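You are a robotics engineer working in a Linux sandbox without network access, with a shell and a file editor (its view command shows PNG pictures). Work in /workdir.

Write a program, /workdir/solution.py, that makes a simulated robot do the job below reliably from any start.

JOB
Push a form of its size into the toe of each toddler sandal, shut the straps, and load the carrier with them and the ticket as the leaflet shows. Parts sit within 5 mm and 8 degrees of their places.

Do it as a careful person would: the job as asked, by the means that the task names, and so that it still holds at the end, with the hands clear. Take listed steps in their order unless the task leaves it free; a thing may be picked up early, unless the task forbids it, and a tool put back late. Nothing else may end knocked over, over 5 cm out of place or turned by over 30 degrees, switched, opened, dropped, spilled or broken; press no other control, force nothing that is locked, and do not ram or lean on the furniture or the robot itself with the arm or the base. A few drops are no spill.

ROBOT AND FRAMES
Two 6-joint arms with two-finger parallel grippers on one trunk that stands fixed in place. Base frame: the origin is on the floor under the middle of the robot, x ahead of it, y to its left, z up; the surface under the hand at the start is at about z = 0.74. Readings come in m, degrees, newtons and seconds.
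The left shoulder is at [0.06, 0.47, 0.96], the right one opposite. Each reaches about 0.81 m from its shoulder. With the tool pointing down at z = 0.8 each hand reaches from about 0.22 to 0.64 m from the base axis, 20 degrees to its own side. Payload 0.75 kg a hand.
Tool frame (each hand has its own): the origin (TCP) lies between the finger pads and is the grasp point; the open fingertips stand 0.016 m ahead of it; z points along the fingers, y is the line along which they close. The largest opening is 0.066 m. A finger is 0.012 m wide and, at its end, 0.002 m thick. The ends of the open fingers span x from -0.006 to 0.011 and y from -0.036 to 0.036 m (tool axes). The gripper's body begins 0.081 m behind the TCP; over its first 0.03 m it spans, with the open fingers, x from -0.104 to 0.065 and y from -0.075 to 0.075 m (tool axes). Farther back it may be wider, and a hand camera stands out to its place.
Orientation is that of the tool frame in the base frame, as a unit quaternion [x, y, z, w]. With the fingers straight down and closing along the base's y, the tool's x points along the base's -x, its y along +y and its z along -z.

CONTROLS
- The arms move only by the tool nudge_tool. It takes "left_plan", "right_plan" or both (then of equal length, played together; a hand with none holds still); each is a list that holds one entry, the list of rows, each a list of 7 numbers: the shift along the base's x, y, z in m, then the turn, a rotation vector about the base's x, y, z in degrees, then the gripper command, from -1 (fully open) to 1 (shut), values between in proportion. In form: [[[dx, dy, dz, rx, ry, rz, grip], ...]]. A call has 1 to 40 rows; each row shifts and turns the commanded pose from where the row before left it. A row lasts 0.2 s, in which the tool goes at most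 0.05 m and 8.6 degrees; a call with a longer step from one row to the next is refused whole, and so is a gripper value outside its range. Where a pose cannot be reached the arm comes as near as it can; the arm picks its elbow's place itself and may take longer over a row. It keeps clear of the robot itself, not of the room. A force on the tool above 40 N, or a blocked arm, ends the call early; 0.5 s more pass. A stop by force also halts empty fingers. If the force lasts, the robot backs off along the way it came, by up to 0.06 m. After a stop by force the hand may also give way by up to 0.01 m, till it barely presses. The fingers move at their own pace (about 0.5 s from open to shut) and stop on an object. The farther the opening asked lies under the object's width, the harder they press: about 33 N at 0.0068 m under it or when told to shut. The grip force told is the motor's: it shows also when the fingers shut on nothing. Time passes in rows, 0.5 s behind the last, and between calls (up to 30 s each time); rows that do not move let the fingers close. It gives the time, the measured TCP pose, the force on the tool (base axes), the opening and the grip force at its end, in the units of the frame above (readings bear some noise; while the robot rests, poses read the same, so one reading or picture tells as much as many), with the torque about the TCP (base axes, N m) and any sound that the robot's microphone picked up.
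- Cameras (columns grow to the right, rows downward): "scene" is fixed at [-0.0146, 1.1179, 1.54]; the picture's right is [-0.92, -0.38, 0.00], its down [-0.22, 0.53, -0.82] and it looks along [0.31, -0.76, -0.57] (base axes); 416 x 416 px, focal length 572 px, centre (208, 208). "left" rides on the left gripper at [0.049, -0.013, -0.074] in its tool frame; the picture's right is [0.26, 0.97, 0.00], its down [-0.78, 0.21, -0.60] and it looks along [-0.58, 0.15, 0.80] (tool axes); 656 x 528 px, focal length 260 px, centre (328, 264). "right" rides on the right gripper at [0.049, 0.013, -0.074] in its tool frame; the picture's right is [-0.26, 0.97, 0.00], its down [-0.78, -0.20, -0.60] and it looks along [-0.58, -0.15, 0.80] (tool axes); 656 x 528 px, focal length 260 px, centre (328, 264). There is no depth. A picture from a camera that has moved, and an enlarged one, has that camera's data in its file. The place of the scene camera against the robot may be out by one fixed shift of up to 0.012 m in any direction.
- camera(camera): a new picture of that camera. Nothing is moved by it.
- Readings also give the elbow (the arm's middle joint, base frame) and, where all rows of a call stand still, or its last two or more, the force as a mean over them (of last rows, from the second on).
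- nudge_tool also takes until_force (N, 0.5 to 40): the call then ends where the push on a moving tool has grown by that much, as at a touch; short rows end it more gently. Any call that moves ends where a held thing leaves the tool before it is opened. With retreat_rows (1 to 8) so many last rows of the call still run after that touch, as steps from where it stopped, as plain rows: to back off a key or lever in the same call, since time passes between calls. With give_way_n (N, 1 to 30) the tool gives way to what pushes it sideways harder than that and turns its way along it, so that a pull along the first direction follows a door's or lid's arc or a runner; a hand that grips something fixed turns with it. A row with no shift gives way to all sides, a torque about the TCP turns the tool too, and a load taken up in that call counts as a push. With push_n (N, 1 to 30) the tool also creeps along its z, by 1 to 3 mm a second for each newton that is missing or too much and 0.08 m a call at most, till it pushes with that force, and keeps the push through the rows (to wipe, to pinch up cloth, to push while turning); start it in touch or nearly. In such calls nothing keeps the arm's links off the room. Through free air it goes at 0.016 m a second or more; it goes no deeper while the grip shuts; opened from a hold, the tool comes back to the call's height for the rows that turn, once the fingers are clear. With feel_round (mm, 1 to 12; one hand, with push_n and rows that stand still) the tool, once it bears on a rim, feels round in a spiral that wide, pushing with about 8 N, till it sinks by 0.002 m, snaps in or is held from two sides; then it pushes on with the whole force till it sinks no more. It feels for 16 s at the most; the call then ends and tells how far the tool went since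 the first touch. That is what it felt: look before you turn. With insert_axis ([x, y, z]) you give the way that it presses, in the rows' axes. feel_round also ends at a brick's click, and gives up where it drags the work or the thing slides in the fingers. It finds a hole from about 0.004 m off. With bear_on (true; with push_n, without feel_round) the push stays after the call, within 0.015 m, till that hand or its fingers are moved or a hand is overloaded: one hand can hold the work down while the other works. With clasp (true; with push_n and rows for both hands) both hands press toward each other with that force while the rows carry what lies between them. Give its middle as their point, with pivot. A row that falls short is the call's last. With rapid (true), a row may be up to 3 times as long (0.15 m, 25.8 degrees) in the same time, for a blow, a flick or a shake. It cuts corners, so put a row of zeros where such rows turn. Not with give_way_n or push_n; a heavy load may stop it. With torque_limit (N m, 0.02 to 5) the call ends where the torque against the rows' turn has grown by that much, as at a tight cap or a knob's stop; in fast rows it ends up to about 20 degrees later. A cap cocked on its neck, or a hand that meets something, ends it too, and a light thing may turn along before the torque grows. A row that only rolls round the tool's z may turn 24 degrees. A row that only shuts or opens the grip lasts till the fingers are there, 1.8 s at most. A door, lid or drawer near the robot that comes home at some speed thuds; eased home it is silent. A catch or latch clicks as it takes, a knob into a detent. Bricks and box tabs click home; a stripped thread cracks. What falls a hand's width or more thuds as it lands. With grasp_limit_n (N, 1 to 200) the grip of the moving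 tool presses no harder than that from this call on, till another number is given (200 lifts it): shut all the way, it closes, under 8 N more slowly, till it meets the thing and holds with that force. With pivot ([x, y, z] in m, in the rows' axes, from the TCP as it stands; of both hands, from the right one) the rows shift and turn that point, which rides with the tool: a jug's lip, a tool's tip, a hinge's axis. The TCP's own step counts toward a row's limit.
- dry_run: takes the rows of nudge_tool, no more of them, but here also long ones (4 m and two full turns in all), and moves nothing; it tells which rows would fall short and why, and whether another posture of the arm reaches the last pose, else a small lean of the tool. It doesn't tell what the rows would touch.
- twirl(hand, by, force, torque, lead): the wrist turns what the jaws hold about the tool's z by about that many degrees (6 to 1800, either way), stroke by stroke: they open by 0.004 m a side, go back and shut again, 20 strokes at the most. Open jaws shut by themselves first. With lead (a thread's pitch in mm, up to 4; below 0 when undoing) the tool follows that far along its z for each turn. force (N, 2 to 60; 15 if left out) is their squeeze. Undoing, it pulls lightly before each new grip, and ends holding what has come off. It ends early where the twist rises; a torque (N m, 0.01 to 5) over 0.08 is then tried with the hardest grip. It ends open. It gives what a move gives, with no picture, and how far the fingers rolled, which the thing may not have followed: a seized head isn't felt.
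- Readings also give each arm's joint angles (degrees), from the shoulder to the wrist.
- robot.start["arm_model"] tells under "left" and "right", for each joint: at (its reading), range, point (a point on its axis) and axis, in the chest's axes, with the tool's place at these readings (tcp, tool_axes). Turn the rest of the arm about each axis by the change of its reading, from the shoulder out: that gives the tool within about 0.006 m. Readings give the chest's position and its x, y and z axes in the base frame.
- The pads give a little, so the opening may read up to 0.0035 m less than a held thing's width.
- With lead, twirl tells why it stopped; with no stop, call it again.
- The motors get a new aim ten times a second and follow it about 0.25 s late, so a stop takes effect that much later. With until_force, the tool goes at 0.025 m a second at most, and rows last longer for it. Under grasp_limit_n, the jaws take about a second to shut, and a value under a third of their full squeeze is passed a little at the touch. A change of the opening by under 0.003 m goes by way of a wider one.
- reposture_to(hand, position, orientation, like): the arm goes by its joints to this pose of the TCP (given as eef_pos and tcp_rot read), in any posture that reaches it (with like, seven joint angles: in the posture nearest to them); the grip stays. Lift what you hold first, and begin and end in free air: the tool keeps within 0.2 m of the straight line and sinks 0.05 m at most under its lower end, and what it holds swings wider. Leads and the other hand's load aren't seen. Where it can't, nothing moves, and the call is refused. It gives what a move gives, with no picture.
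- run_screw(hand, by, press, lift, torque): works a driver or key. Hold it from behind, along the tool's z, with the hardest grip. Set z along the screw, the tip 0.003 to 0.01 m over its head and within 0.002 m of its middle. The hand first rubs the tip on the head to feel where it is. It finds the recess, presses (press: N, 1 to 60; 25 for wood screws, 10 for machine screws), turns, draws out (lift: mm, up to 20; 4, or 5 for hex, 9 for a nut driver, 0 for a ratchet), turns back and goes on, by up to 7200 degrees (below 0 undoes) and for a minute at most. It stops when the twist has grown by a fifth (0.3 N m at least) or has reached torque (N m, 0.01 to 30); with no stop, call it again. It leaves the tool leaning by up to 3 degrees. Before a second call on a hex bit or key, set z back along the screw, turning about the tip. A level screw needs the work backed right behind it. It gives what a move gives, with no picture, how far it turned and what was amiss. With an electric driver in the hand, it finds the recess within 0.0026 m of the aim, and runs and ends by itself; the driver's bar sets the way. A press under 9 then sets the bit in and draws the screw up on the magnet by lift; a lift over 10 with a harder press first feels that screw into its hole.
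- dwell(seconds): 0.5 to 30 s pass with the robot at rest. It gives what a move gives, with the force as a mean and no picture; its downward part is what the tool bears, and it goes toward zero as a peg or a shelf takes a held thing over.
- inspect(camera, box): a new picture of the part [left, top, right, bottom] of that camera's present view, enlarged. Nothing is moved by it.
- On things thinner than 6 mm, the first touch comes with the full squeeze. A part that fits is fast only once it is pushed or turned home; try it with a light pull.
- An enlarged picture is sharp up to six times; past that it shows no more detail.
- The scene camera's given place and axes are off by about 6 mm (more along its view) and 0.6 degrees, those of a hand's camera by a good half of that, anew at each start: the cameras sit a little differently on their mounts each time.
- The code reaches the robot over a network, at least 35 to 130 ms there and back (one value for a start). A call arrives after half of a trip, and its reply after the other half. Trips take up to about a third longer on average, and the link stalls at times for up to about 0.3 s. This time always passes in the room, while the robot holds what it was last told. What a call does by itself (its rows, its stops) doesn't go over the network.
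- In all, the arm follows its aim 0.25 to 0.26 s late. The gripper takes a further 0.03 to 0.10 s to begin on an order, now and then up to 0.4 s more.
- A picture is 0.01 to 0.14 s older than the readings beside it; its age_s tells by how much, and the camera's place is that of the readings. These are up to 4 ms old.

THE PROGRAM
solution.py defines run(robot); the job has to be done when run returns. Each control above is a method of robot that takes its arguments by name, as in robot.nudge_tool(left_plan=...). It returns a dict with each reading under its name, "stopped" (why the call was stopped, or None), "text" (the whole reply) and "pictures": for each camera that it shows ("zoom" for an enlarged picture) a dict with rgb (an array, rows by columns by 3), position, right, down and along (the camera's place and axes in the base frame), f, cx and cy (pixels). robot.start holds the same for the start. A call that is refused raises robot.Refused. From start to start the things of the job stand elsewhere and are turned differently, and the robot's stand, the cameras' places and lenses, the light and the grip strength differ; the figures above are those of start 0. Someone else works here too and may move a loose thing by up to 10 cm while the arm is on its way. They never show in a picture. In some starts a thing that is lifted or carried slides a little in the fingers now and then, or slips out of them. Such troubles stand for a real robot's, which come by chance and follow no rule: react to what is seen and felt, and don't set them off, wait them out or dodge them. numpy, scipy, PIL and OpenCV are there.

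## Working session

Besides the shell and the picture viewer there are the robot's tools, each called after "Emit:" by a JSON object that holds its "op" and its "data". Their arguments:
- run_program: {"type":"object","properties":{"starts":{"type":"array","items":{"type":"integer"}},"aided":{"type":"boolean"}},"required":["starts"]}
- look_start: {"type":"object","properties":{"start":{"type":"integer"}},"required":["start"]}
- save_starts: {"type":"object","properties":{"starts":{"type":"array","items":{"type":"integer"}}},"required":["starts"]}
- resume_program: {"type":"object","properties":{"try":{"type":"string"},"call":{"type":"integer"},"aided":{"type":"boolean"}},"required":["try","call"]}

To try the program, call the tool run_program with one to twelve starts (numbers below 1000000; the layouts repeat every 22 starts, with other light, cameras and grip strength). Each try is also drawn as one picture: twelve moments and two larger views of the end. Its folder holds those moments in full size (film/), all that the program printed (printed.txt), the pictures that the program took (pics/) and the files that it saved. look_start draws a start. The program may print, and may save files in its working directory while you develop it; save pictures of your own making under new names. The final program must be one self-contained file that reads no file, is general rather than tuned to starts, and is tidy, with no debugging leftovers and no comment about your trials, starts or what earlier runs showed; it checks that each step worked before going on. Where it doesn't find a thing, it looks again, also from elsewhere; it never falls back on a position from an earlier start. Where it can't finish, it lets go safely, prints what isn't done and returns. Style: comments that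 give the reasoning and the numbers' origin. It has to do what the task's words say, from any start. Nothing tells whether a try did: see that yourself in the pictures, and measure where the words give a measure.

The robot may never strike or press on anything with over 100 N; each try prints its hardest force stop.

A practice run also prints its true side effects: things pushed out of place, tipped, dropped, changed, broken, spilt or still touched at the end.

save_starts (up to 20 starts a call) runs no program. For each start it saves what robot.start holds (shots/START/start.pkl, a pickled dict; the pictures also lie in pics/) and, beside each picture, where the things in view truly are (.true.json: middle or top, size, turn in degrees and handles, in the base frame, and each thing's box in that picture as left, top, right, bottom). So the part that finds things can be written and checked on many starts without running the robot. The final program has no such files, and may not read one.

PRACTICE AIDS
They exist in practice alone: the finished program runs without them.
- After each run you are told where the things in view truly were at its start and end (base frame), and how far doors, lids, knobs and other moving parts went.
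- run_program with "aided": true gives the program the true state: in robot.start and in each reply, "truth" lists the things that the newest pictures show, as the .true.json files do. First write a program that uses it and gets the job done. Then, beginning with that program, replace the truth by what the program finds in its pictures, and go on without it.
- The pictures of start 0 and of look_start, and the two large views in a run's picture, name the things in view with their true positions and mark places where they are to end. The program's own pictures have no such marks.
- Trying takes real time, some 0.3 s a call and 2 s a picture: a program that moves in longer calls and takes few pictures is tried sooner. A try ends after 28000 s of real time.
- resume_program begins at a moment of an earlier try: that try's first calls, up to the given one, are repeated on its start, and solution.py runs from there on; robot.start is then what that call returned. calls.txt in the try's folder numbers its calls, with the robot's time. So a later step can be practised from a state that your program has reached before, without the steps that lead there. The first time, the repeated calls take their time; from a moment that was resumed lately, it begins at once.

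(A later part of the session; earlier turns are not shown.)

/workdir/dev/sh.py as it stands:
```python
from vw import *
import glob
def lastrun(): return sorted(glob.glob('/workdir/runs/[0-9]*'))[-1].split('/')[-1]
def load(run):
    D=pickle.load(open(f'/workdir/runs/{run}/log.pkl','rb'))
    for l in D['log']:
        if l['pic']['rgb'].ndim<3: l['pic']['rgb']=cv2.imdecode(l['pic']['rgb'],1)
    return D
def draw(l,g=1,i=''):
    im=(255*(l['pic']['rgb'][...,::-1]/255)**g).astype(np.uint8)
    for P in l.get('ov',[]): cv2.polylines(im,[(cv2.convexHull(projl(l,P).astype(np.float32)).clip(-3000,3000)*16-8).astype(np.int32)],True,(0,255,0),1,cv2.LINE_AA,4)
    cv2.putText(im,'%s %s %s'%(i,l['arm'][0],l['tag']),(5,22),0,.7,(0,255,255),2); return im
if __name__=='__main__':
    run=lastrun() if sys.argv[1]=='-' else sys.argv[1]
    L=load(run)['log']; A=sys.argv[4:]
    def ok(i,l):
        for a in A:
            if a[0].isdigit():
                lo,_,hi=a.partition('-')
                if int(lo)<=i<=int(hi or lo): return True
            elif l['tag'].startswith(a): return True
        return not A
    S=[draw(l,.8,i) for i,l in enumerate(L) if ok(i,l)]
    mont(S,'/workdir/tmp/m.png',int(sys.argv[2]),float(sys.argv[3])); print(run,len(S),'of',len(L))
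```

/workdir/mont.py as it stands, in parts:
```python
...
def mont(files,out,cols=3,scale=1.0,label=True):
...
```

Emit:
{"op": "run_program", "data": {"starts": [0,2,7,45,50,53,57,3,20,10], "aided": true}}

```text
start 0: the program ran to its end; ended at 1399 s after 548 calls; force stops 0; side effects: none; picture: runs/047_start0/film.png
truly, at the start (base frame, m): sandal carrier middle [0.554, 0.085, 0.754], turned -90.0 degrees; pink left toddler sandal middle [0.39, -0.281, 0.77], turned -10.0 degrees; large toe form middle [0.307, 0.271, 0.757], turned 121.0 degrees; pink right toddler sandal middle [0.514, 0.456, 0.77], turned -176.0 degrees; large toe form middle [0.349, -0.017, 0.757], turned 155.0 degrees; yellow left toddler sandal middle [0.562, -0.236, 0.767], turned 8.0 degrees; small toe form middle [0.358, 0.087, 0.756], turned 38.0 degrees; yellow right toddler sandal middle [0.353, 0.456, 0.767], turned 149.0 degrees; small toe form middle [0.346, -0.131, 0.756], turned 69.0 degrees; lot ticket middle [0.741, -0.185, 0.785], turned -58.0 degrees; pink left toddler sandal strap middle [0.455, -0.278, 0.797], turned to 95.1 degrees (shut 0.0, open 125.0); yellow right toddler sandal strap middle [0.394, 0.415, 0.79], turned to 95.1 degrees (shut 0.0, open 125.0); yellow left toddler sandal strap middle [0.616, -0.214, 0.791], turned to 95.0 degrees (shut 0.0, open 125.0); pink right toddler sandal strap middle [0.578, 0.446, 0.796], turned to 95.1 degrees (shut 0.0, open 125.0)
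truly, at the end (base frame, m): sandal carrier middle [0.554, 0.109, 0.754], turned -91.0 degrees; pink left toddler sandal middle [0.537, 0.267, 0.778], turned -90.0 degrees; large toe form middle [0.344, 0.348, 0.768], turned -144.0 degrees; pink right toddler sandal middle [0.514, 0.456, 0.77], turned -176.0 degrees; large toe form middle [0.511, 0.268, 0.792], turned -76.0 degrees; yellow left toddler sandal middle [0.528, 0.052, 0.775], turned -90.0 degrees; small toe form middle [0.358, 0.087, 0.756], turned 38.0 degrees; yellow right toddler sandal middle [0.353, 0.456, 0.767], turned 149.0 degrees; small toe form middle [0.346, -0.131, 0.756], turned 69.0 degrees; lot ticket middle [0.741, -0.185, 0.785], turned -58.0 degrees; yellow left toddler sandal strap middle [0.542, -0.006, 0.798], turned to 96.6 degrees (shut 0.0, open 125.0); pink left toddler sandal strap middle [0.552, 0.202, 0.803], turned to 97.7 degrees (shut 0.0, open 125.0); yellow right toddler sandal strap middle [0.394, 0.415, 0.79], turned to 95.1 degrees (shut 0.0, open 125.0); leaflet middle [0.793, 0.106, 0.873], turned -89.0 degrees; pink right toddler sandal strap middle [0.578, 0.446, 0.796], turned to 95.1 degrees (shut 0.0, open 125.0)
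truly, parts that move: pink left toddler sandal strap turns from 0 (shut) to 125 (open) degrees: 95.1 at the start, 95.1 to 97.7 on the way, 97.7 at the end; yellow right toddler sandal strap turns from 0 (shut) to 125 (open) degrees: 95.1 at the start, 95.1 to 95.1 on the way, 95.1 at the end; yellow left toddler sandal strap turns from 0 (shut) to 125 (open) degrees: 95 at the start, 95 to 96.6 on the way, 96.6 at the end; pink right toddler sandal strap turns from 0 (shut) to 125 (open) degrees: 95.1 at the start, 95.1 to 95.1 on the way, 95.1 at the end
early the left arm was stopped: stopped in row 23 (left hand): the held thing left the tool; the commanded pose is now the measured one
13 the left arm was stopped: stopped in row 14 (left hand): the held thing left the tool; the commanded pose is now the measured one
LOST 302 sandal 24 L up tool [-19.   0.  85.] -> (-32 2 45) y11 tilt 41
never lost
calls 548 cpu 73

start 2: the program ran to its end; ended at 577 s after 229 calls; force stops 0; side effects: none; picture: runs/047_start2/film.png
truly, at the start (base frame, m): sandal carrier middle [0.542, -0.053, 0.754], turned -85.0 degrees; pink left toddler sandal middle [0.431, -0.451, 0.77], turned 155.0 degrees; large toe form middle [0.343, 0.112, 0.757], turned -10.0 degrees; pink right toddler sandal middle [0.493, 0.367, 0.77], turned 19.0 degrees; large toe form middle [0.32, -0.16, 0.757], turned -83.0 degrees; yellow left toddler sandal middle [0.573, -0.482, 0.767], turned 169.0 degrees; small toe form middle [0.316, -0.049, 0.756], turned 147.0 degrees; yellow right toddler sandal middle [0.337, 0.32, 0.767], turned -171.0 degrees; small toe form middle [0.324, -0.27, 0.756], turned 150.0 degrees; lot ticket middle [0.676, -0.394, 0.785],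 turned -67.0 degrees; pink left toddler sandal strap middle [0.367, -0.438, 0.797], turned to 95.1 degrees (shut 0.0, open 125.0); yellow left toddler sandal strap middle [0.515, -0.485, 0.791], turned to 95.1 degrees (shut 0.0, open 125.0); yellow right toddler sandal strap middle [0.395, 0.316, 0.79], turned to 95.1 degrees (shut 0.0, open 125.0); pink right toddler sandal strap middle [0.428, 0.361, 0.796], turned to 95.1 degrees (shut 0.0, open 125.0); ticket stand middle [0.676, -0.394, 0.752], turned -67.0 degrees
truly, at the end (base frame, m): sandal carrier middle [0.542, -0.053, 0.754], turned -85.0 degrees; pink left toddler sandal middle [0.512, 0.102, 0.778], turned -85.0 degrees; large toe form middle [0.34, 0.109, 0.757], turned -8.0 degrees; pink right toddler sandal middle [0.493, 0.367, 0.77], turned 19.0 degrees; large toe form middle [0.32, -0.16, 0.757], turned -83.0 degrees; yellow left toddler sandal middle [0.573, -0.482, 0.767], turned 169.0 degrees; small toe form middle [0.316, -0.049, 0.756], turned 147.0 degrees; yellow right toddler sandal middle [0.337, 0.32, 0.767], turned -171.0 degrees; small toe form middle [0.324, -0.27, 0.756], turned 150.0 degrees; lot ticket middle [0.676, -0.394, 0.785], turned -67.0 degrees; pink left toddler sandal strap middle [0.532, 0.04, 0.804], turned to 96.6 degrees (shut 0.0, open 125.0); yellow right toddler sandal strap middle [0.395, 0.316, 0.79], turned to 95.1 degrees (shut 0.0, open 125.0); pink right toddler sandal strap middle [0.428, 0.361, 0.796], turned to 95.1 degrees (shut 0.0, open 125.0); yellow left toddler sandal strap middle [0.515, -0.485, 0.791], turned to 95.1 degrees (shut 0.0, open 125.0); leaflet middle [0.787, 0.022, 0.873], turned -88.0 degrees
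truly, parts that move: pink left toddler sandal strap turns from 0 (shut) to 125 (open) degrees: 95.1 at the start, 95.1 to 96.6 on the way, 96.6 at the end; yellow left toddler sandal strap turns from 0 (shut) to 125 (open) degrees: 95.1 at the start, 95.1 to 95.1 on the way, 95.1 at the end; yellow right toddler sandal strap turns from 0 (shut) to 125 (open) degrees: 95.1 at the start, 95.1 to 95.1 on the way, 95.1 at the end; pink right toddler sandal strap turns from 0 (shut) to 125 (open) degrees: 95.1 at the start, 95.1 to 95.1 on the way, 95.1 at the end
never lost
calls 229 cpu 19

start 7: the program ran to its end; ended at 702 s after 258 calls; force stops 0; side effects: none; picture: runs/047_start7/film.png
truly, at the start (base frame, m): sandal carrier middle [0.535, 0.038, 0.754], turned -96.0 degrees; pink left toddler sandal middle [0.349, -0.32, 0.77], turned 149.0 degrees; large toe form middle [0.338, 0.247, 0.757], turned -103.0 degrees; pink right toddler sandal middle [0.488, 0.417, 0.77], turned -98.0 degrees; large toe form middle [0.325, 0.029, 0.757], turned -4.0 degrees; yellow left toddler sandal middle [0.538, -0.27, 0.767], turned 116.0 degrees; small toe form middle [0.308, 0.151, 0.756], turned -121.0 degrees; yellow right toddler sandal middle [0.319, 0.426, 0.767], turned 160.0 degrees; small toe form middle [0.322, -0.092, 0.756], turned 106.0 degrees; lot ticket middle [0.699, -0.248, 0.785], turned -100.0 degrees; yellow left toddler sandal strap middle [0.501, -0.225, 0.791], turned to 95.1 degrees (shut 0.0, open 125.0); pink left toddler sandal strap middle [0.287, -0.301, 0.797], turned to 95.1 degrees (shut 0.0, open 125.0); yellow right toddler sandal strap middle [0.367, 0.393, 0.79], turned to 95.1 degrees (shut 0.0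, open 125.0)
truly, at the end (base frame, m): sandal carrier middle [0.527, -0.06, 0.754], turned -95.0 degrees; pink left toddler sandal middle [0.524, 0.099, 0.778], turned -95.0 degrees; large toe form middle [0.338, 0.247, 0.757], turned -103.0 degrees; pink right toddler sandal middle [0.488, 0.417, 0.77], turned -98.0 degrees; large toe form middle [0.505, 0.113, 0.772], turned 108.0 degrees; yellow left toddler sandal middle [0.497, -0.113, 0.775], turned -96.0 degrees; small toe form middle [0.308, 0.151, 0.756], turned -121.0 degrees; yellow right toddler sandal middle [0.319, 0.426, 0.767], turned 160.0 degrees; small toe form middle [0.5, -0.119, 0.775], turned -87.0 degrees; lot ticket middle [0.699, -0.248, 0.785], turned -100.0 degrees; yellow left toddler sandal strap middle [0.504, -0.171, 0.798], turned to 96.1 degrees (shut 0.0, open 125.0); pink left toddler sandal strap middle [0.534, 0.033, 0.804], turned to 97.2 degrees (shut 0.0, open 125.0); ticket stand middle [0.699, -0.248, 0.752], turned -100.0 degrees; yellow right toddler sandal strap middle [0.367, 0.393, 0.79], turned to 95.1 degrees (shut 0.0, open 125.0); roll of size stickers middle [0.845, -0.21, 0.753], turned -90.0 degrees; pink right toddler sandal strap middle [0.512, 0.477, 0.796], turned to 95.1 degrees (shut 0.0, open 125.0)
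truly, parts that move: yellow left toddler sandal strap turns from 0 (shut) to 125 (open) degrees: 95.1 at the start, 94.9 to 96.1 on the way, 96.1 at the end; pink left toddler sandal strap turns from 0 (shut) to 125 (open) degrees: 95.1 at the start, 95.1 to 97.2 on the way, 97.2 at the end; yellow right toddler sandal strap turns from 0 (shut) to 125 (open) degrees: 95.1 at the start, 95.1 to 95.1 on the way, 95.1 at the end; pink right toddler sandal strap turns from 0 (shut) to 125 (open) degrees: 95.1 at the start, 95.1 to 95.1 on the way, 95.1 at the end
5 the left arm was stopped: stopped in row 4 (left hand): the held thing left the tool; the commanded pose is now the measured one
LOST 147 sandal 24 L top tool [-26.   6. 109.] -> (-26 11 25) y-157 tilt 160
2 the right arm was stopped: stopped in row 9 (right hand): the held thing left the tool; the commanded pose is now the measured one
LOST 249 sandal 21 L last tool [ 1.  5. 53.] -> (-3 -7 28) y7 tilt 0
calls 258 cpu 47

start 45: the program ran to its end; ended at 1049 s after 438 calls; force stops 0; side effects: none; picture: runs/047_start45/film.png
truly, at the start (base frame, m): sandal carrier middle [0.585, 0.023, 0.754], turned -87.0 degrees; pink left toddler sandal middle [0.402, -0.355, 0.77], turned 178.0 degrees; large toe form middle [0.403, 0.188, 0.757], turned -93.0 degrees; pink right toddler sandal middle [0.556, 0.408, 0.77], turned 1.0 degrees; large toe form middle [0.385, -0.057, 0.757], turned 81.0 degrees; yellow left toddler sandal middle [0.63, -0.315, 0.767], turned -8.0 degrees; small toe form middle [0.345, 0.065, 0.756], turned -115.0 degrees; yellow right toddler sandal middle [0.363, 0.376, 0.767], turned -111.0 degrees; small toe form middle [0.4, -0.165, 0.756], turned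 86.0 degrees; lot ticket middle [0.737, -0.292, 0.785], turned -85.0 degrees; pink left toddler sandal strap middle [0.338, -0.368, 0.797], turned to 95.1 degrees (shut 0.0, open 125.0); yellow right toddler sandal strap middle [0.396, 0.424, 0.79], turned to 95.1 degrees (shut 0.0, open 125.0); pink right toddler sandal strap middle [0.493, 0.422, 0.796], turned to 95.1 degrees (shut 0.0, open 125.0); yellow left toddler sandal strap middle [0.688, -0.31, 0.791], turned to 95.0 degrees (shut 0.0, open 125.0)
truly, at the end (base frame, m): sandal carrier middle [0.588, -0.075, 0.754], turned -87.0 degrees; pink left toddler sandal middle [0.561, 0.083, 0.778], turned -87.0 degrees; large toe form middle [0.548, 0.097, 0.772], turned 107.0 degrees; pink right toddler sandal middle [0.556, 0.408, 0.77], turned 1.0 degrees; large toe form middle [0.385, -0.057, 0.757], turned 81.0 degrees; yellow left toddler sandal middle [0.565, -0.132, 0.775], turned -88.0 degrees; small toe form middle [0.34, 0.074, 0.756], turned -61.0 degrees; yellow right toddler sandal middle [0.363, 0.376, 0.767], turned -111.0 degrees; lot ticket middle [0.737, -0.292, 0.785], turned -85.0 degrees; pink left toddler sandal strap middle [0.579, 0.019, 0.803], turned to 97.9 degrees (shut 0.0, open 125.0); yellow right toddler sandal strap middle [0.396, 0.424, 0.79], turned to 95.1 degrees (shut 0.0, open 125.0); pink right toddler sandal strap middle [0.493, 0.422, 0.796], turned to 95.1 degrees (shut 0.0, open 125.0)
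truly, parts that move: pink left toddler sandal strap turns from 0 (shut) to 125 (open) degrees: 95.1 at the start, 95.1 to 97.9 on the way, 97.9 at the end; yellow right toddler sandal strap turns from 0 (shut) to 125 (open) degrees: 95.1 at the start, 95.1 to 95.1 on the way, 95.1 at the end; pink right toddler sandal strap turns from 0 (shut) to 125 (open) degrees: 95.1 at the start, 95.1 to 95.1 on the way, 95.1 at the end; yellow left toddler sandal strap turns from 0 (shut) to 125 (open) degrees: 95 at the start, 95 to 96.4 on the way, 96.4 at the end
10 the left arm was stopped: stopped in row 2 (left hand): the held thing left the tool; the commanded pose is now the measured one
LOST 198 sandal 24 L top tool [-16.   2. 104.] -> (-20 14 25) y-165 tilt 160
never lost
calls 438 cpu 40

start 50: the program ran to its end; ended at 578 s after 225 calls; force stops 0; side effects: none; picture: runs/047_start50/film.png
truly, at the start (base frame, m): sandal carrier middle [0.531, -0.095, 0.754], turned -88.0 degrees; pink left toddler sandal middle [0.321, -0.478, 0.77], turned 19.0 degrees; large toe form middle [0.337, 0.14, 0.757], turned 180.0 degrees; pink right toddler sandal middle [0.577, 0.229, 0.77], turned -84.0 degrees; large toe form middle [0.327, -0.126, 0.757], turned 30.0 degrees; yellow left toddler sandal middle [0.509, -0.411, 0.767], turned 8.0 degrees; small toe form middle [0.327, 0.007, 0.756], turned 102.0 degrees; yellow right toddler sandal middle [0.376, 0.281, 0.767], turned -28.0 degrees; small toe form middle [0.349, -0.291, 0.756], turned -139.0 degrees; lot ticket middle [0.616, -0.46, 0.785], turned -54.0 degrees; pink left toddler sandal strap middle [0.376, -0.442, 0.797], turned to 95.1 degrees (shut 0.0, open 125.0); yellow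 left toddler sandal strap middle [0.563, -0.389, 0.791], turned to 95.1 degrees (shut 0.0, open 125.0); yellow right toddler sandal strap middle [0.333, 0.32, 0.79], turned to 95.1 degrees (shut 0.0, open 125.0); pink right toddler sandal strap middle [0.585, 0.294, 0.796], turned to 95.1 degrees (shut 0.0, open 125.0); ticket stand middle [0.616, -0.46, 0.752], turned -54.0 degrees
truly, at the end (base frame, m): sandal carrier middle [0.532, -0.095, 0.754], turned -88.0 degrees; pink left toddler sandal middle [0.507, 0.062, 0.778], turned -86.0 degrees; large toe form middle [0.506, 0.058, 0.779], turned -77.0 degrees; pink right toddler sandal middle [0.577, 0.229, 0.77], turned -84.0 degrees; large toe form middle [0.327, -0.126, 0.757], turned 30.0 degrees; yellow left toddler sandal middle [0.509, -0.154, 0.775], turned -87.0 degrees; small toe form middle [0.327, 0.007, 0.756], turned 102.0 degrees; yellow right toddler sandal middle [0.376, 0.281, 0.767], turned -28.0 degrees; small toe form middle [0.506, -0.159, 0.775], turned -90.0 degrees; lot ticket middle [0.616, -0.46, 0.785], turned -54.0 degrees; yellow left toddler sandal strap middle [0.525, -0.21, 0.799], turned to 95.6 degrees (shut 0.0, open 125.0); pink left toddler sandal strap middle [0.526, -0.002, 0.804], turned to 96.9 degrees (shut 0.0, open 125.0); leaflet middle [0.81, -0.078, 0.873], turned -84.0 degrees; yellow right toddler sandal strap middle [0.333, 0.32, 0.79], turned to 95.1 degrees (shut 0.0, open 125.0); ticket stand middle [0.616, -0.46, 0.752], turned -54.0 degrees; roll of size stickers middle [0.845, -0.36, 0.753], turned -90.0 degrees
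truly, parts that move: pink left toddler sandal strap turns from 0 (shut) to 125 (open) degrees: 95.1 at the start, 95.1 to 96.9 on the way, 96.9 at the end; yellow left toddler sandal strap turns from 0 (shut) to 125 (open) degrees: 95.1 at the start, 95.1 to 95.6 on the way, 95.6 at the end; yellow right toddler sandal strap turns from 0 (shut) to 125 (open) degrees: 95.1 at the start, 95.1 to 95.1 on the way, 95.1 at the end; pink right toddler sandal strap turns from 0 (shut) to 125 (open) degrees: 95.1 at the start, 95.1 to 95.1 on the way, 95.1 at the end
0 the left arm was stopped: stopped in row 5 (left hand): the held thing left the tool; the commanded pose is now the measured one
LOST 127 sandal 24 L up tool [-2.  3. 58.] -> (-9 -10 32) y8 tilt 0
4 the right arm was stopped: stopped in row 4 (right hand): the held thing left the tool; the commanded pose is now the measured one
LOST 218 sandal 21 L up tool [-5.  6. 52.] -> (-12 -11 28) y-3 tilt 0
calls 225 cpu 23

start 53: the program ran to its end; ended at 563 s after 205 calls; force stops 0; side effects: none; picture: runs/047_start53/film.png
truly, at the start (base frame, m): sandal carrier middle [0.556, -0.055, 0.754], turned -87.0 degrees; pink left toddler sandal middle [0.373, -0.481, 0.77], turned -42.0 degrees; large toe form middle [0.374, 0.09, 0.757], turned -148.0 degrees; pink right toddler sandal middle [0.626, 0.307, 0.77], turned -84.0 degrees; large toe form middle [0.337, -0.127, 0.757], turned -91.0 degrees; yellow left toddler sandal middle [0.571, -0.416, 0.767], turned 128.0 degrees; small toe form middle [0.315, -0.011, 0.756], turned 9.0 degrees; yellow right toddler sandal middle [0.407, 0.248, 0.767], turned -118.0 degrees; small toe form middle [0.333, -0.215, 0.756], turned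 -10.0 degrees; lot ticket middle [0.744, -0.322, 0.785], turned -123.0 degrees; yellow left toddler sandal strap middle [0.525, -0.38, 0.791], turned to 95.1 degrees (shut 0.0, open 125.0); pink left toddler sandal strap middle [0.43, -0.513, 0.797], turned to 95.1 degrees (shut 0.0, open 125.0); yellow right toddler sandal strap middle [0.445, 0.292, 0.79], turned to 95.1 degrees (shut 0.0, open 125.0); ticket stand middle [0.744, -0.322, 0.752], turned -123.0 degrees
truly, at the end (base frame, m): sandal carrier middle [0.556, -0.055, 0.754], turned -87.0 degrees; pink left toddler sandal middle [0.53, 0.102, 0.778], turned -86.0 degrees; large toe form middle [0.374, 0.09, 0.757], turned -149.0 degrees; pink right toddler sandal middle [0.626, 0.307, 0.77], turned -84.0 degrees; large toe form middle [0.337, -0.127, 0.757], turned -91.0 degrees; yellow left toddler sandal middle [0.571, -0.416, 0.767], turned 128.0 degrees; small toe form middle [0.315, -0.011, 0.756], turned 9.0 degrees; yellow right toddler sandal middle [0.407, 0.248, 0.767], turned -118.0 degrees; small toe form middle [0.333, -0.215, 0.756], turned -10.0 degrees; lot ticket middle [0.744, -0.322, 0.785], turned -123.0 degrees; pink left toddler sandal strap middle [0.549, 0.039, 0.804], turned to 96.4 degrees (shut 0.0, open 125.0); yellow right toddler sandal strap middle [0.445, 0.292, 0.79], turned to 95.1 degrees (shut 0.0, open 125.0); pink right toddler sandal strap middle [0.634, 0.372, 0.796], turned to 95.1 degrees (shut 0.0, open 125.0); yellow left toddler sandal strap middle [0.525, -0.38, 0.791], turned to 95.1 degrees (shut 0.0, open 125.0); leaflet middle [0.801, -0.013, 0.873], turned -90.0 degrees
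truly, parts that move: yellow left toddler sandal strap turns from 0 (shut) to 125 (open) degrees: 95.1 at the start, 95.1 to 95.1 on the way, 95.1 at the end; pink left toddler sandal strap turns from 0 (shut) to 125 (open) degrees: 95.1 at the start, 95.1 to 96.4 on the way, 96.4 at the end; yellow right toddler sandal strap turns from 0 (shut) to 125 (open) degrees: 95.1 at the start, 95.1 to 95.1 on the way, 95.1 at the end; pink right toddler sandal strap turns from 0 (shut) to 125 (open) degrees: 95.1 at the start, 95.1 to 95.1 on the way, 95.1 at the end
never lost
calls 205 cpu 20

start 57: the program ran to its end; ended at 1087 s after 364 calls; force stops 0; side effects: none; picture: runs/047_start57/film.png
truly, at the start (base frame, m): sandal carrier middle [0.52, 0.017, 0.754], turned -88.0 degrees; pink left toddler sandal middle [0.368, -0.416, 0.77], turned -124.0 degrees; large toe form middle [0.321, 0.242, 0.757], turned -51.0 degrees; pink right toddler sandal middle [0.548, 0.344, 0.77], turned 140.0 degrees; large toe form middle [0.315, 0.006, 0.757], turned -35.0 degrees; yellow left toddler sandal middle [0.554, -0.373, 0.767], turned -173.0 degrees; small toe form middle [0.326, 0.124, 0.756], turned -54.0 degrees; yellow right toddler sandal middle [0.368, 0.413, 0.767], turned -31.0 degrees; small toe form middle [0.353, -0.142, 0.756], turned -83.0 degrees; lot ticket middle [0.731, -0.297, 0.785], turned -53.0 degrees; pink right toddler sandal strap middle [0.587, 0.291, 0.796], turned to 95.1 degrees (shut 0.0, open 125.0); yellow right toddler sandal strap middle [0.327, 0.454, 0.79], turned to 95.1 degrees (shut 0.0, open 125.0)
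truly, at the end (base frame, m): sandal carrier middle [0.52, 0.017, 0.754], turned -88.0 degrees; pink left toddler sandal middle [0.497, 0.175, 0.778], turned -89.0 degrees; large toe form middle [0.343, 0.31, 0.757], turned 88.0 degrees; pink right toddler sandal middle [0.548, 0.344, 0.77], turned 140.0 degrees; large toe form middle [0.454, 0.087, 0.768], turned -81.0 degrees; yellow left toddler sandal middle [0.496, -0.041, 0.775], turned -88.0 degrees; small toe form middle [0.483, -0.043, 0.775], turned -90.0 degrees; yellow right toddler sandal middle [0.368, 0.413, 0.767], turned -31.0 degrees; small toe form middle [0.353, -0.142, 0.756], turned -83.0 degrees; lot ticket middle [0.731, -0.297, 0.785], turned -53.0 degrees; pink left toddler sandal strap middle [0.514, 0.11, 0.804], turned to 97.0 degrees (shut 0.0, open 125.0); yellow left toddler sandal strap middle [0.512, -0.097, 0.799], turned to 95.4 degrees (shut 0.0, open 125.0); leaflet middle [0.793, 0.033, 0.873], turned -89.0 degrees; pink right toddler sandal strap middle [0.587, 0.291, 0.796], turned to 95.1 degrees (shut 0.0, open 125.0); ticket stand middle [0.731, -0.297, 0.752], turned -53.0 degrees
truly, parts that move: pink right toddler sandal strap turns from 0 (shut) to 125 (open) degrees: 95.1 at the start, 95.1 to 95.1 on the way, 95.1 at the end; yellow right toddler sandal strap turns from 0 (shut) to 125 (open) degrees: 95.1 at the start, 95.1 to 95.1 on the way, 95.1 at the end; pink left toddler sandal strap turns from 0 (shut) to 125 (open) degrees: 95.1 at the start, 95.1 to 97 on the way, 97 at the end; yellow left toddler sandal strap turns from 0 (shut) to 125 (open) degrees: 95.1 at the start, 95.1 to 95.4 on the way, 95.4 at the end
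never lost
early the left arm was stopped: stopped in row 16 (left hand): the held thing left the tool; the commanded pose is now the measured one
early the left arm was stopped: stopped in row 37 (left hand): the held thing left the tool; the commanded pose is now the measured one
0 the left arm was stopped: stopped in row 10 (left hand): the held thing left the tool; the commanded pose is now the measured one
LOST 358 sandal 21 L up tool [-23.   8.  64.] -> (-15 -3 28) y-1 tilt 0
calls 364 cpu 58

start 3: the program ran to its end; ended at 615 s after 223 calls; force stops 0; side effects: none; picture: runs/047_start3/film.png
truly, at the start (base frame, m): sandal carrier middle [0.525, 0.01, 0.754], turned 93.0 degrees; pink left toddler sandal middle [0.432, -0.472, 0.77], turned -176.0 degrees; large toe form middle [0.308, 0.138, 0.757], turned -2.0 degrees; pink right toddler sandal middle [0.573, 0.38, 0.77], turned 162.0 degrees; large toe form middle [0.338, -0.156, 0.757], turned 137.0 degrees; yellow left toddler sandal middle [0.579, -0.378, 0.767], turned 0.0 degrees; small toe form middle [0.346, 0.009, 0.756], turned -51.0 degrees; yellow right toddler sandal middle [0.352, 0.333, 0.767], turned -102.0 degrees; small toe form middle [0.42, -0.294, 0.756], turned 173.0 degrees; lot ticket middle [0.667, -0.333, 0.785], turned -85.0 degrees; yellow right toddler sandal strap middle [0.377, 0.385, 0.79], turned to 95.1 degrees (shut 0.0, open 125.0); pink left toddler sandal strap middle [0.37, -0.491, 0.797], turned to 95.1 degrees (shut 0.0, open 125.0); yellow left toddler sandal strap middle [0.636, -0.364, 0.791], turned to 95.0 degrees (shut 0.0, open 125.0); pink right toddler sandal strap middle [0.629, 0.345, 0.796], turned to 95.1 degrees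 (shut 0.0, open 125.0)
truly, at the end (base frame, m): sandal carrier middle [0.525, 0.01, 0.754], turned 93.0 degrees; pink left toddler sandal middle [0.552, -0.147, 0.778], turned 93.0 degrees; large toe form middle [0.308, 0.138, 0.757], turned -2.0 degrees; pink right toddler sandal middle [0.573, 0.38, 0.77], turned 162.0 degrees; large toe form middle [0.337, -0.156, 0.757], turned 137.0 degrees; yellow left toddler sandal middle [0.579, -0.378, 0.767], turned 0.0 degrees; small toe form middle [0.346, 0.009, 0.756], turned -51.0 degrees; yellow right toddler sandal middle [0.352, 0.333, 0.767], turned -102.0 degrees; small toe form middle [0.42, -0.294, 0.756], turned 173.0 degrees; lot ticket middle [0.667, -0.333, 0.785], turned -85.0 degrees; pink left toddler sandal strap middle [0.534, -0.084, 0.804], turned to 96.5 degrees (shut 0.0, open 125.0); yellow right toddler sandal strap middle [0.377, 0.385, 0.79], turned to 95.1 degrees (shut 0.0, open 125.0); yellow left toddler sandal strap middle [0.636, -0.364, 0.791], turned to 95.0 degrees (shut 0.0, open 125.0); ticket stand middle [0.667, -0.333, 0.752], turned -85.0 degrees
truly, parts that move: yellow right toddler sandal strap turns from 0 (shut) to 125 (open) degrees: 95.1 at the start, 95.1 to 95.1 on the way, 95.1 at the end; pink left toddler sandal strap turns from 0 (shut) to 125 (open) degrees: 95.1 at the start, 95.1 to 96.5 on the way, 96.5 at the end; yellow left toddler sandal strap turns from 0 (shut) to 125 (open) degrees: 95 at the start, 95 to 95 on the way, 95 at the end; pink right toddler sandal strap turns from 0 (shut) to 125 (open) degrees: 95.1 at the start, 95.1 to 95.1 on the way, 95.1 at the end
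never lost
calls 223 cpu 32

start 20: the program ran to its end; ended at 621 s after 234 calls; force stops 0; side effects: none; picture: runs/047_start20/film.png
truly, at the start (base frame, m): sandal carrier middle [0.462, 0.02, 0.754], turned 91.0 degrees; pink left toddler sandal middle [0.307, -0.331, 0.77], turned -13.0 degrees; large toe form middle [0.281, 0.313, 0.757], turned 17.0 degrees; pink right toddler sandal middle [0.445, 0.305, 0.77], turned -103.0 degrees; large toe form middle [0.283, 0.04, 0.757], turned 103.0 degrees; yellow left toddler sandal middle [0.571, -0.292, 0.767], turned -171.0 degrees; small toe form middle [0.286, 0.152, 0.756], turned 144.0 degrees; yellow right toddler sandal middle [0.364, 0.457, 0.767], turned 87.0 degrees; small toe form middle [0.274, -0.098, 0.756], turned 16.0 degrees; lot ticket middle [0.685, -0.209, 0.785], turned -102.0 degrees; yellow right toddler sandal strap middle [0.347, 0.401, 0.79], turned to 95.1 degrees (shut 0.0, open 125.0); pink right toddler sandal strap middle [0.474, 0.364, 0.796], turned to 95.1 degrees (shut 0.0, open 125.0); pink left toddler sandal strap middle [0.373, -0.331, 0.797], turned to 95.1 degrees (shut 0.0, open 125.0); yellow left toddler sandal strap middle [0.517, -0.314, 0.791], turned to 95.1 degrees (shut 0.0, open 125.0); ticket stand middle [0.685, -0.209, 0.752], turned -102.0 degrees
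truly, at the end (base frame, m): sandal carrier middle [0.462, 0.02, 0.754], turned 91.0 degrees; pink left toddler sandal middle [0.482, -0.14, 0.778], turned 91.0 degrees; large toe form middle [0.281, 0.313, 0.757], turned 17.0 degrees; pink right toddler sandal middle [0.445, 0.305, 0.77], turned -103.0 degrees; large toe form middle [0.283, 0.039, 0.757], turned 104.0 degrees; yellow left toddler sandal middle [0.571, -0.292, 0.767], turned -171.0 degrees; small toe form middle [0.286, 0.152, 0.756], turned 144.0 degrees; yellow right toddler sandal middle [0.364, 0.457, 0.767], turned 87.0 degrees; small toe form middle [0.274, -0.098, 0.756], turned 16.0 degrees; lot ticket middle [0.685, -0.209, 0.785], turned -102.0 degrees; pink left toddler sandal strap middle [0.466, -0.076, 0.804], turned to 95.6 degrees (shut 0.0, open 125.0); yellow right toddler sandal strap middle [0.347, 0.401, 0.79], turned to 95.1 degrees (shut 0.0, open 125.0); pink right toddler sandal strap middle [0.474, 0.364, 0.796], turned to 95.1 degrees (shut 0.0, open 125.0); yellow left toddler sandal strap middle [0.517, -0.314, 0.791], turned to 95.1 degrees (shut 0.0, open 125.0)
truly, parts that move: yellow right toddler sandal strap turns from 0 (shut) to 125 (open) degrees: 95.1 at the start, 95.1 to 95.1 on the way, 95.1 at the end; pink right toddler sandal strap turns from 0 (shut) to 125 (open) degrees: 95.1 at the start, 95.1 to 95.1 on the way, 95.1 at the end; pink left toddler sandal strap turns from 0 (shut) to 125 (open) degrees: 95.1 at the start, 95.1 to 95.6 on the way, 95.6 at the end; yellow left toddler sandal strap turns from 0 (shut) to 125 (open) degrees: 95.1 at the start, 95.1 to 95.1 on the way, 95.1 at the end
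never lost
calls 234 cpu 28

start 10: the program ran to its end; ended at 808 s after 284 calls; force stops 0; side effects: none; picture: runs/047_start10/film.png
truly, at the start (base frame, m): sandal carrier middle [0.511, 0.13, 0.754], turned -90.0 degrees; pink left toddler sandal middle [0.38, -0.233, 0.77], turned -31.0 degrees; large toe form middle [0.345, 0.327, 0.757], turned 169.0 degrees; pink right toddler sandal middle [0.538, 0.462, 0.77], turned 79.0 degrees; large toe form middle [0.308, 0.059, 0.757], turned 0.0 degrees; yellow left toddler sandal middle [0.526, -0.249, 0.767], turned 6.0 degrees; small toe form middle [0.326, 0.166, 0.756], turned -53.0 degrees; yellow right toddler sandal middle [0.324, 0.512, 0.767], turned -121.0 degrees; small toe form middle [0.289, -0.05, 0.756], turned 23.0 degrees; lot ticket middle [0.649, -0.228, 0.785], turned -109.0 degrees; pink right toddler sandal strap middle [0.511, 0.403, 0.796], turned to 95.1 degrees (shut 0.0, open 125.0); yellow right toddler sandal strap middle [0.365, 0.554, 0.79], turned to 95.1 degrees (shut 0.0, open 125.0); pink left toddler sandal strap middle [0.442, -0.252, 0.797], turned to 95.1 degrees (shut 0.0, open 125.0); yellow left toddler sandal strap middle [0.581, -0.229, 0.791], turned to 95.1 degrees (shut 0.0, open 125.0)
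truly, at the end (base frame, m): sandal carrier middle [0.511, 0.13, 0.754], turned -90.0 degrees; pink left toddler sandal middle [0.493, 0.287, 0.778], turned -90.0 degrees; pink right toddler sandal middle [0.538, 0.462, 0.77], turned 79.0 degrees; large toe form middle [0.308, 0.057, 0.757], turned 2.0 degrees; yellow left toddler sandal middle [0.526, -0.249, 0.767], turned 6.0 degrees; small toe form middle [0.326, 0.166, 0.756], turned -53.0 degrees; yellow right toddler sandal middle [0.324, 0.512, 0.767], turned -121.0 degrees; small toe form middle [0.289, -0.05, 0.756], turned 23.0 degrees; lot ticket middle [0.649, -0.228, 0.785], turned -109.0 degrees; pink left toddler sandal strap middle [0.508, 0.223, 0.804], turned to 96.3 degrees (shut 0.0, open 125.0); yellow left toddler sandal strap middle [0.581, -0.229, 0.791], turned to 95.1 degrees (shut 0.0, open 125.0); pink right toddler sandal strap middle [0.511, 0.403, 0.796], turned to 95.1 degrees (shut 0.0, open 125.0); ticket stand middle [0.649, -0.228, 0.752], turned -109.0 degrees
truly, parts that move: pink right toddler sandal strap turns from 0 (shut) to 125 (open) degrees: 95.1 at the start, 95.1 to 95.1 on the way, 95.1 at the end; yellow right toddler sandal strap turns from 0 (shut) to 125 (open) degrees: 95.1 at the start, 95.1 to 95.1 on the way, 95.1 at the end; pink left toddler sandal strap turns from 0 (shut) to 125 (open) degrees: 95.1 at the start, 95.1 to 96.3 on the way, 96.3 at the end; yellow left toddler sandal strap turns from 0 (shut) to 125 (open) degrees: 95.1 at the start, 95.1 to 95.1 on the way, 95.1 at the end
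early the left arm was stopped: stopped in row 16 (left hand): the held thing left the tool; the commanded pose is now the measured one
never lost
calls 284 cpu 41
```

```bash
cd /workdir; for r in 0 57 10; do echo == $r; grep -B7 -A1 "STOP" runs/047_start$r/trace.txt | grep -vE "lag|grip" | cut -c1-170 | head -24; done; cd dev; python3 - <<'E'
from sh import *
S=[]
for r in (0,7,45):
    L=load(f'047_start{r}')['log']; S+=[draw(l,.8,i) for i,l in enumerate(L) if 'lost' in l][:3]
mont(S,'/workdir/tmp/m.png',3,.6)
E
```

```text
== 0
 117/ 29 pick left form 24 (-3.5 0.0 19.9 | y180.0 p25.0 r180.0)
 120/ 30    sight pick form 24 d (-0.9 -0.1 -0.0 | y0.4 p-0.0 r0.0) score 1.05 1.06
 127/ 31    fit sight_held<cycles form 24 d (-1.1 1.5 -1.8 | y-3.6 p1.5 r2.4) share 0.65 len 0.26
 127/ 31    carry 89 [ 31  55  42  30  23  20  20  25  32  41  51  56  34  89 116 115 113 112 111 111 112 116  97] cpu 0.5
 128/ 31    STOP stopped in row 23 (left hand): the held thing left the tool; the commanded pose is now the measured one
 128/ 31 recover
--
 290/ 59    fit sight_held<cycles form 24 d (-1.1 0.1 0.3 | y0.6 p0.3 r0.0) share 0.60 len 0.25
 290/ 59    sight cycles sandal 24 L d (0.3 0.1 0.0 | y0.0 p0.0 r0.0) score 1.58 1.58
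 298/ 59    STOP stopped in row 14 (left hand): the held thing left the tool; the commanded pose is now the measured one
== 57
 226/ 45 put_down left (315.5 242.2 740.0 | y39.3 p0.0 r0.0)
 226/ 45    carry 40 [104  97  90  93 103  76  20  20  22  25] cpu 0.5
 227/ 45    SOUND heard: thud
 227/ 45    STOP stopped in row 16 (left hand): the held thing left the tool; the commanded pose is now the measured one
 227/ 45 recover
--
 264/ 58    sight pick form 24 d (-1.0 0.4 0.0 | y0.5 p-0.0 r0.0) score 1.13 1.13
 270/ 59    fit sight_held<cycles form 24 d (0.3 -2.2 -0.4 | y-0.0 p-0.1 r-0.9) share 0.73 len 0.29
 270/ 59    carry 51 [ 32  30  27  28  31  20  74 128 125 122 122 126 117] cpu 0.5
 271/ 59    SOUND heard: thud
 271/ 59    STOP stopped in row 37 (left hand): the held thing left the tool; the commanded pose is now the measured one
 271/ 59 recover
--
 346/ 78    fit sight_held<cycles form 21 d (0.7 -1.2 -2.1 | y-2.7 p1.8 r-0.5) share 0.41 len 0.22
 346/ 78    sight cycles sandal 21 L d (-0.3 -0.8 0.0 | y-0.7 p0.0 r-0.0) score 1.52 1.52
 354/ 78    STOP stopped in row 10 (left hand): the held thing left the tool; the commanded pose is now the measured one
== 10
 108/ 29 pick left form 24 (-3.5 0.0 19.9 | y180.0 p25.0 r180.0)
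 111/ 30    sight pick form 24 d (-0.2 -0.8 0.0 | y0.0 p-0.0 r0.0) score 0.96 1.00
 120/ 31    fit sight_held<cycles form 24 d (0.5 -2.0 -0.7 | y-0.7 p-0.1 r-0.9) share 0.73 len 0.27
 120/ 31    carry 84 [ 33  55  41  30  24  22  25  31  39  49  56  20  75 116 115 114 113 112 112 113 116] cpu 0.4
 121/ 31    STOP stopped in row 16 (left hand): the held thing left the tool; the commanded pose is now the measured one
 121/ 31 recover
```

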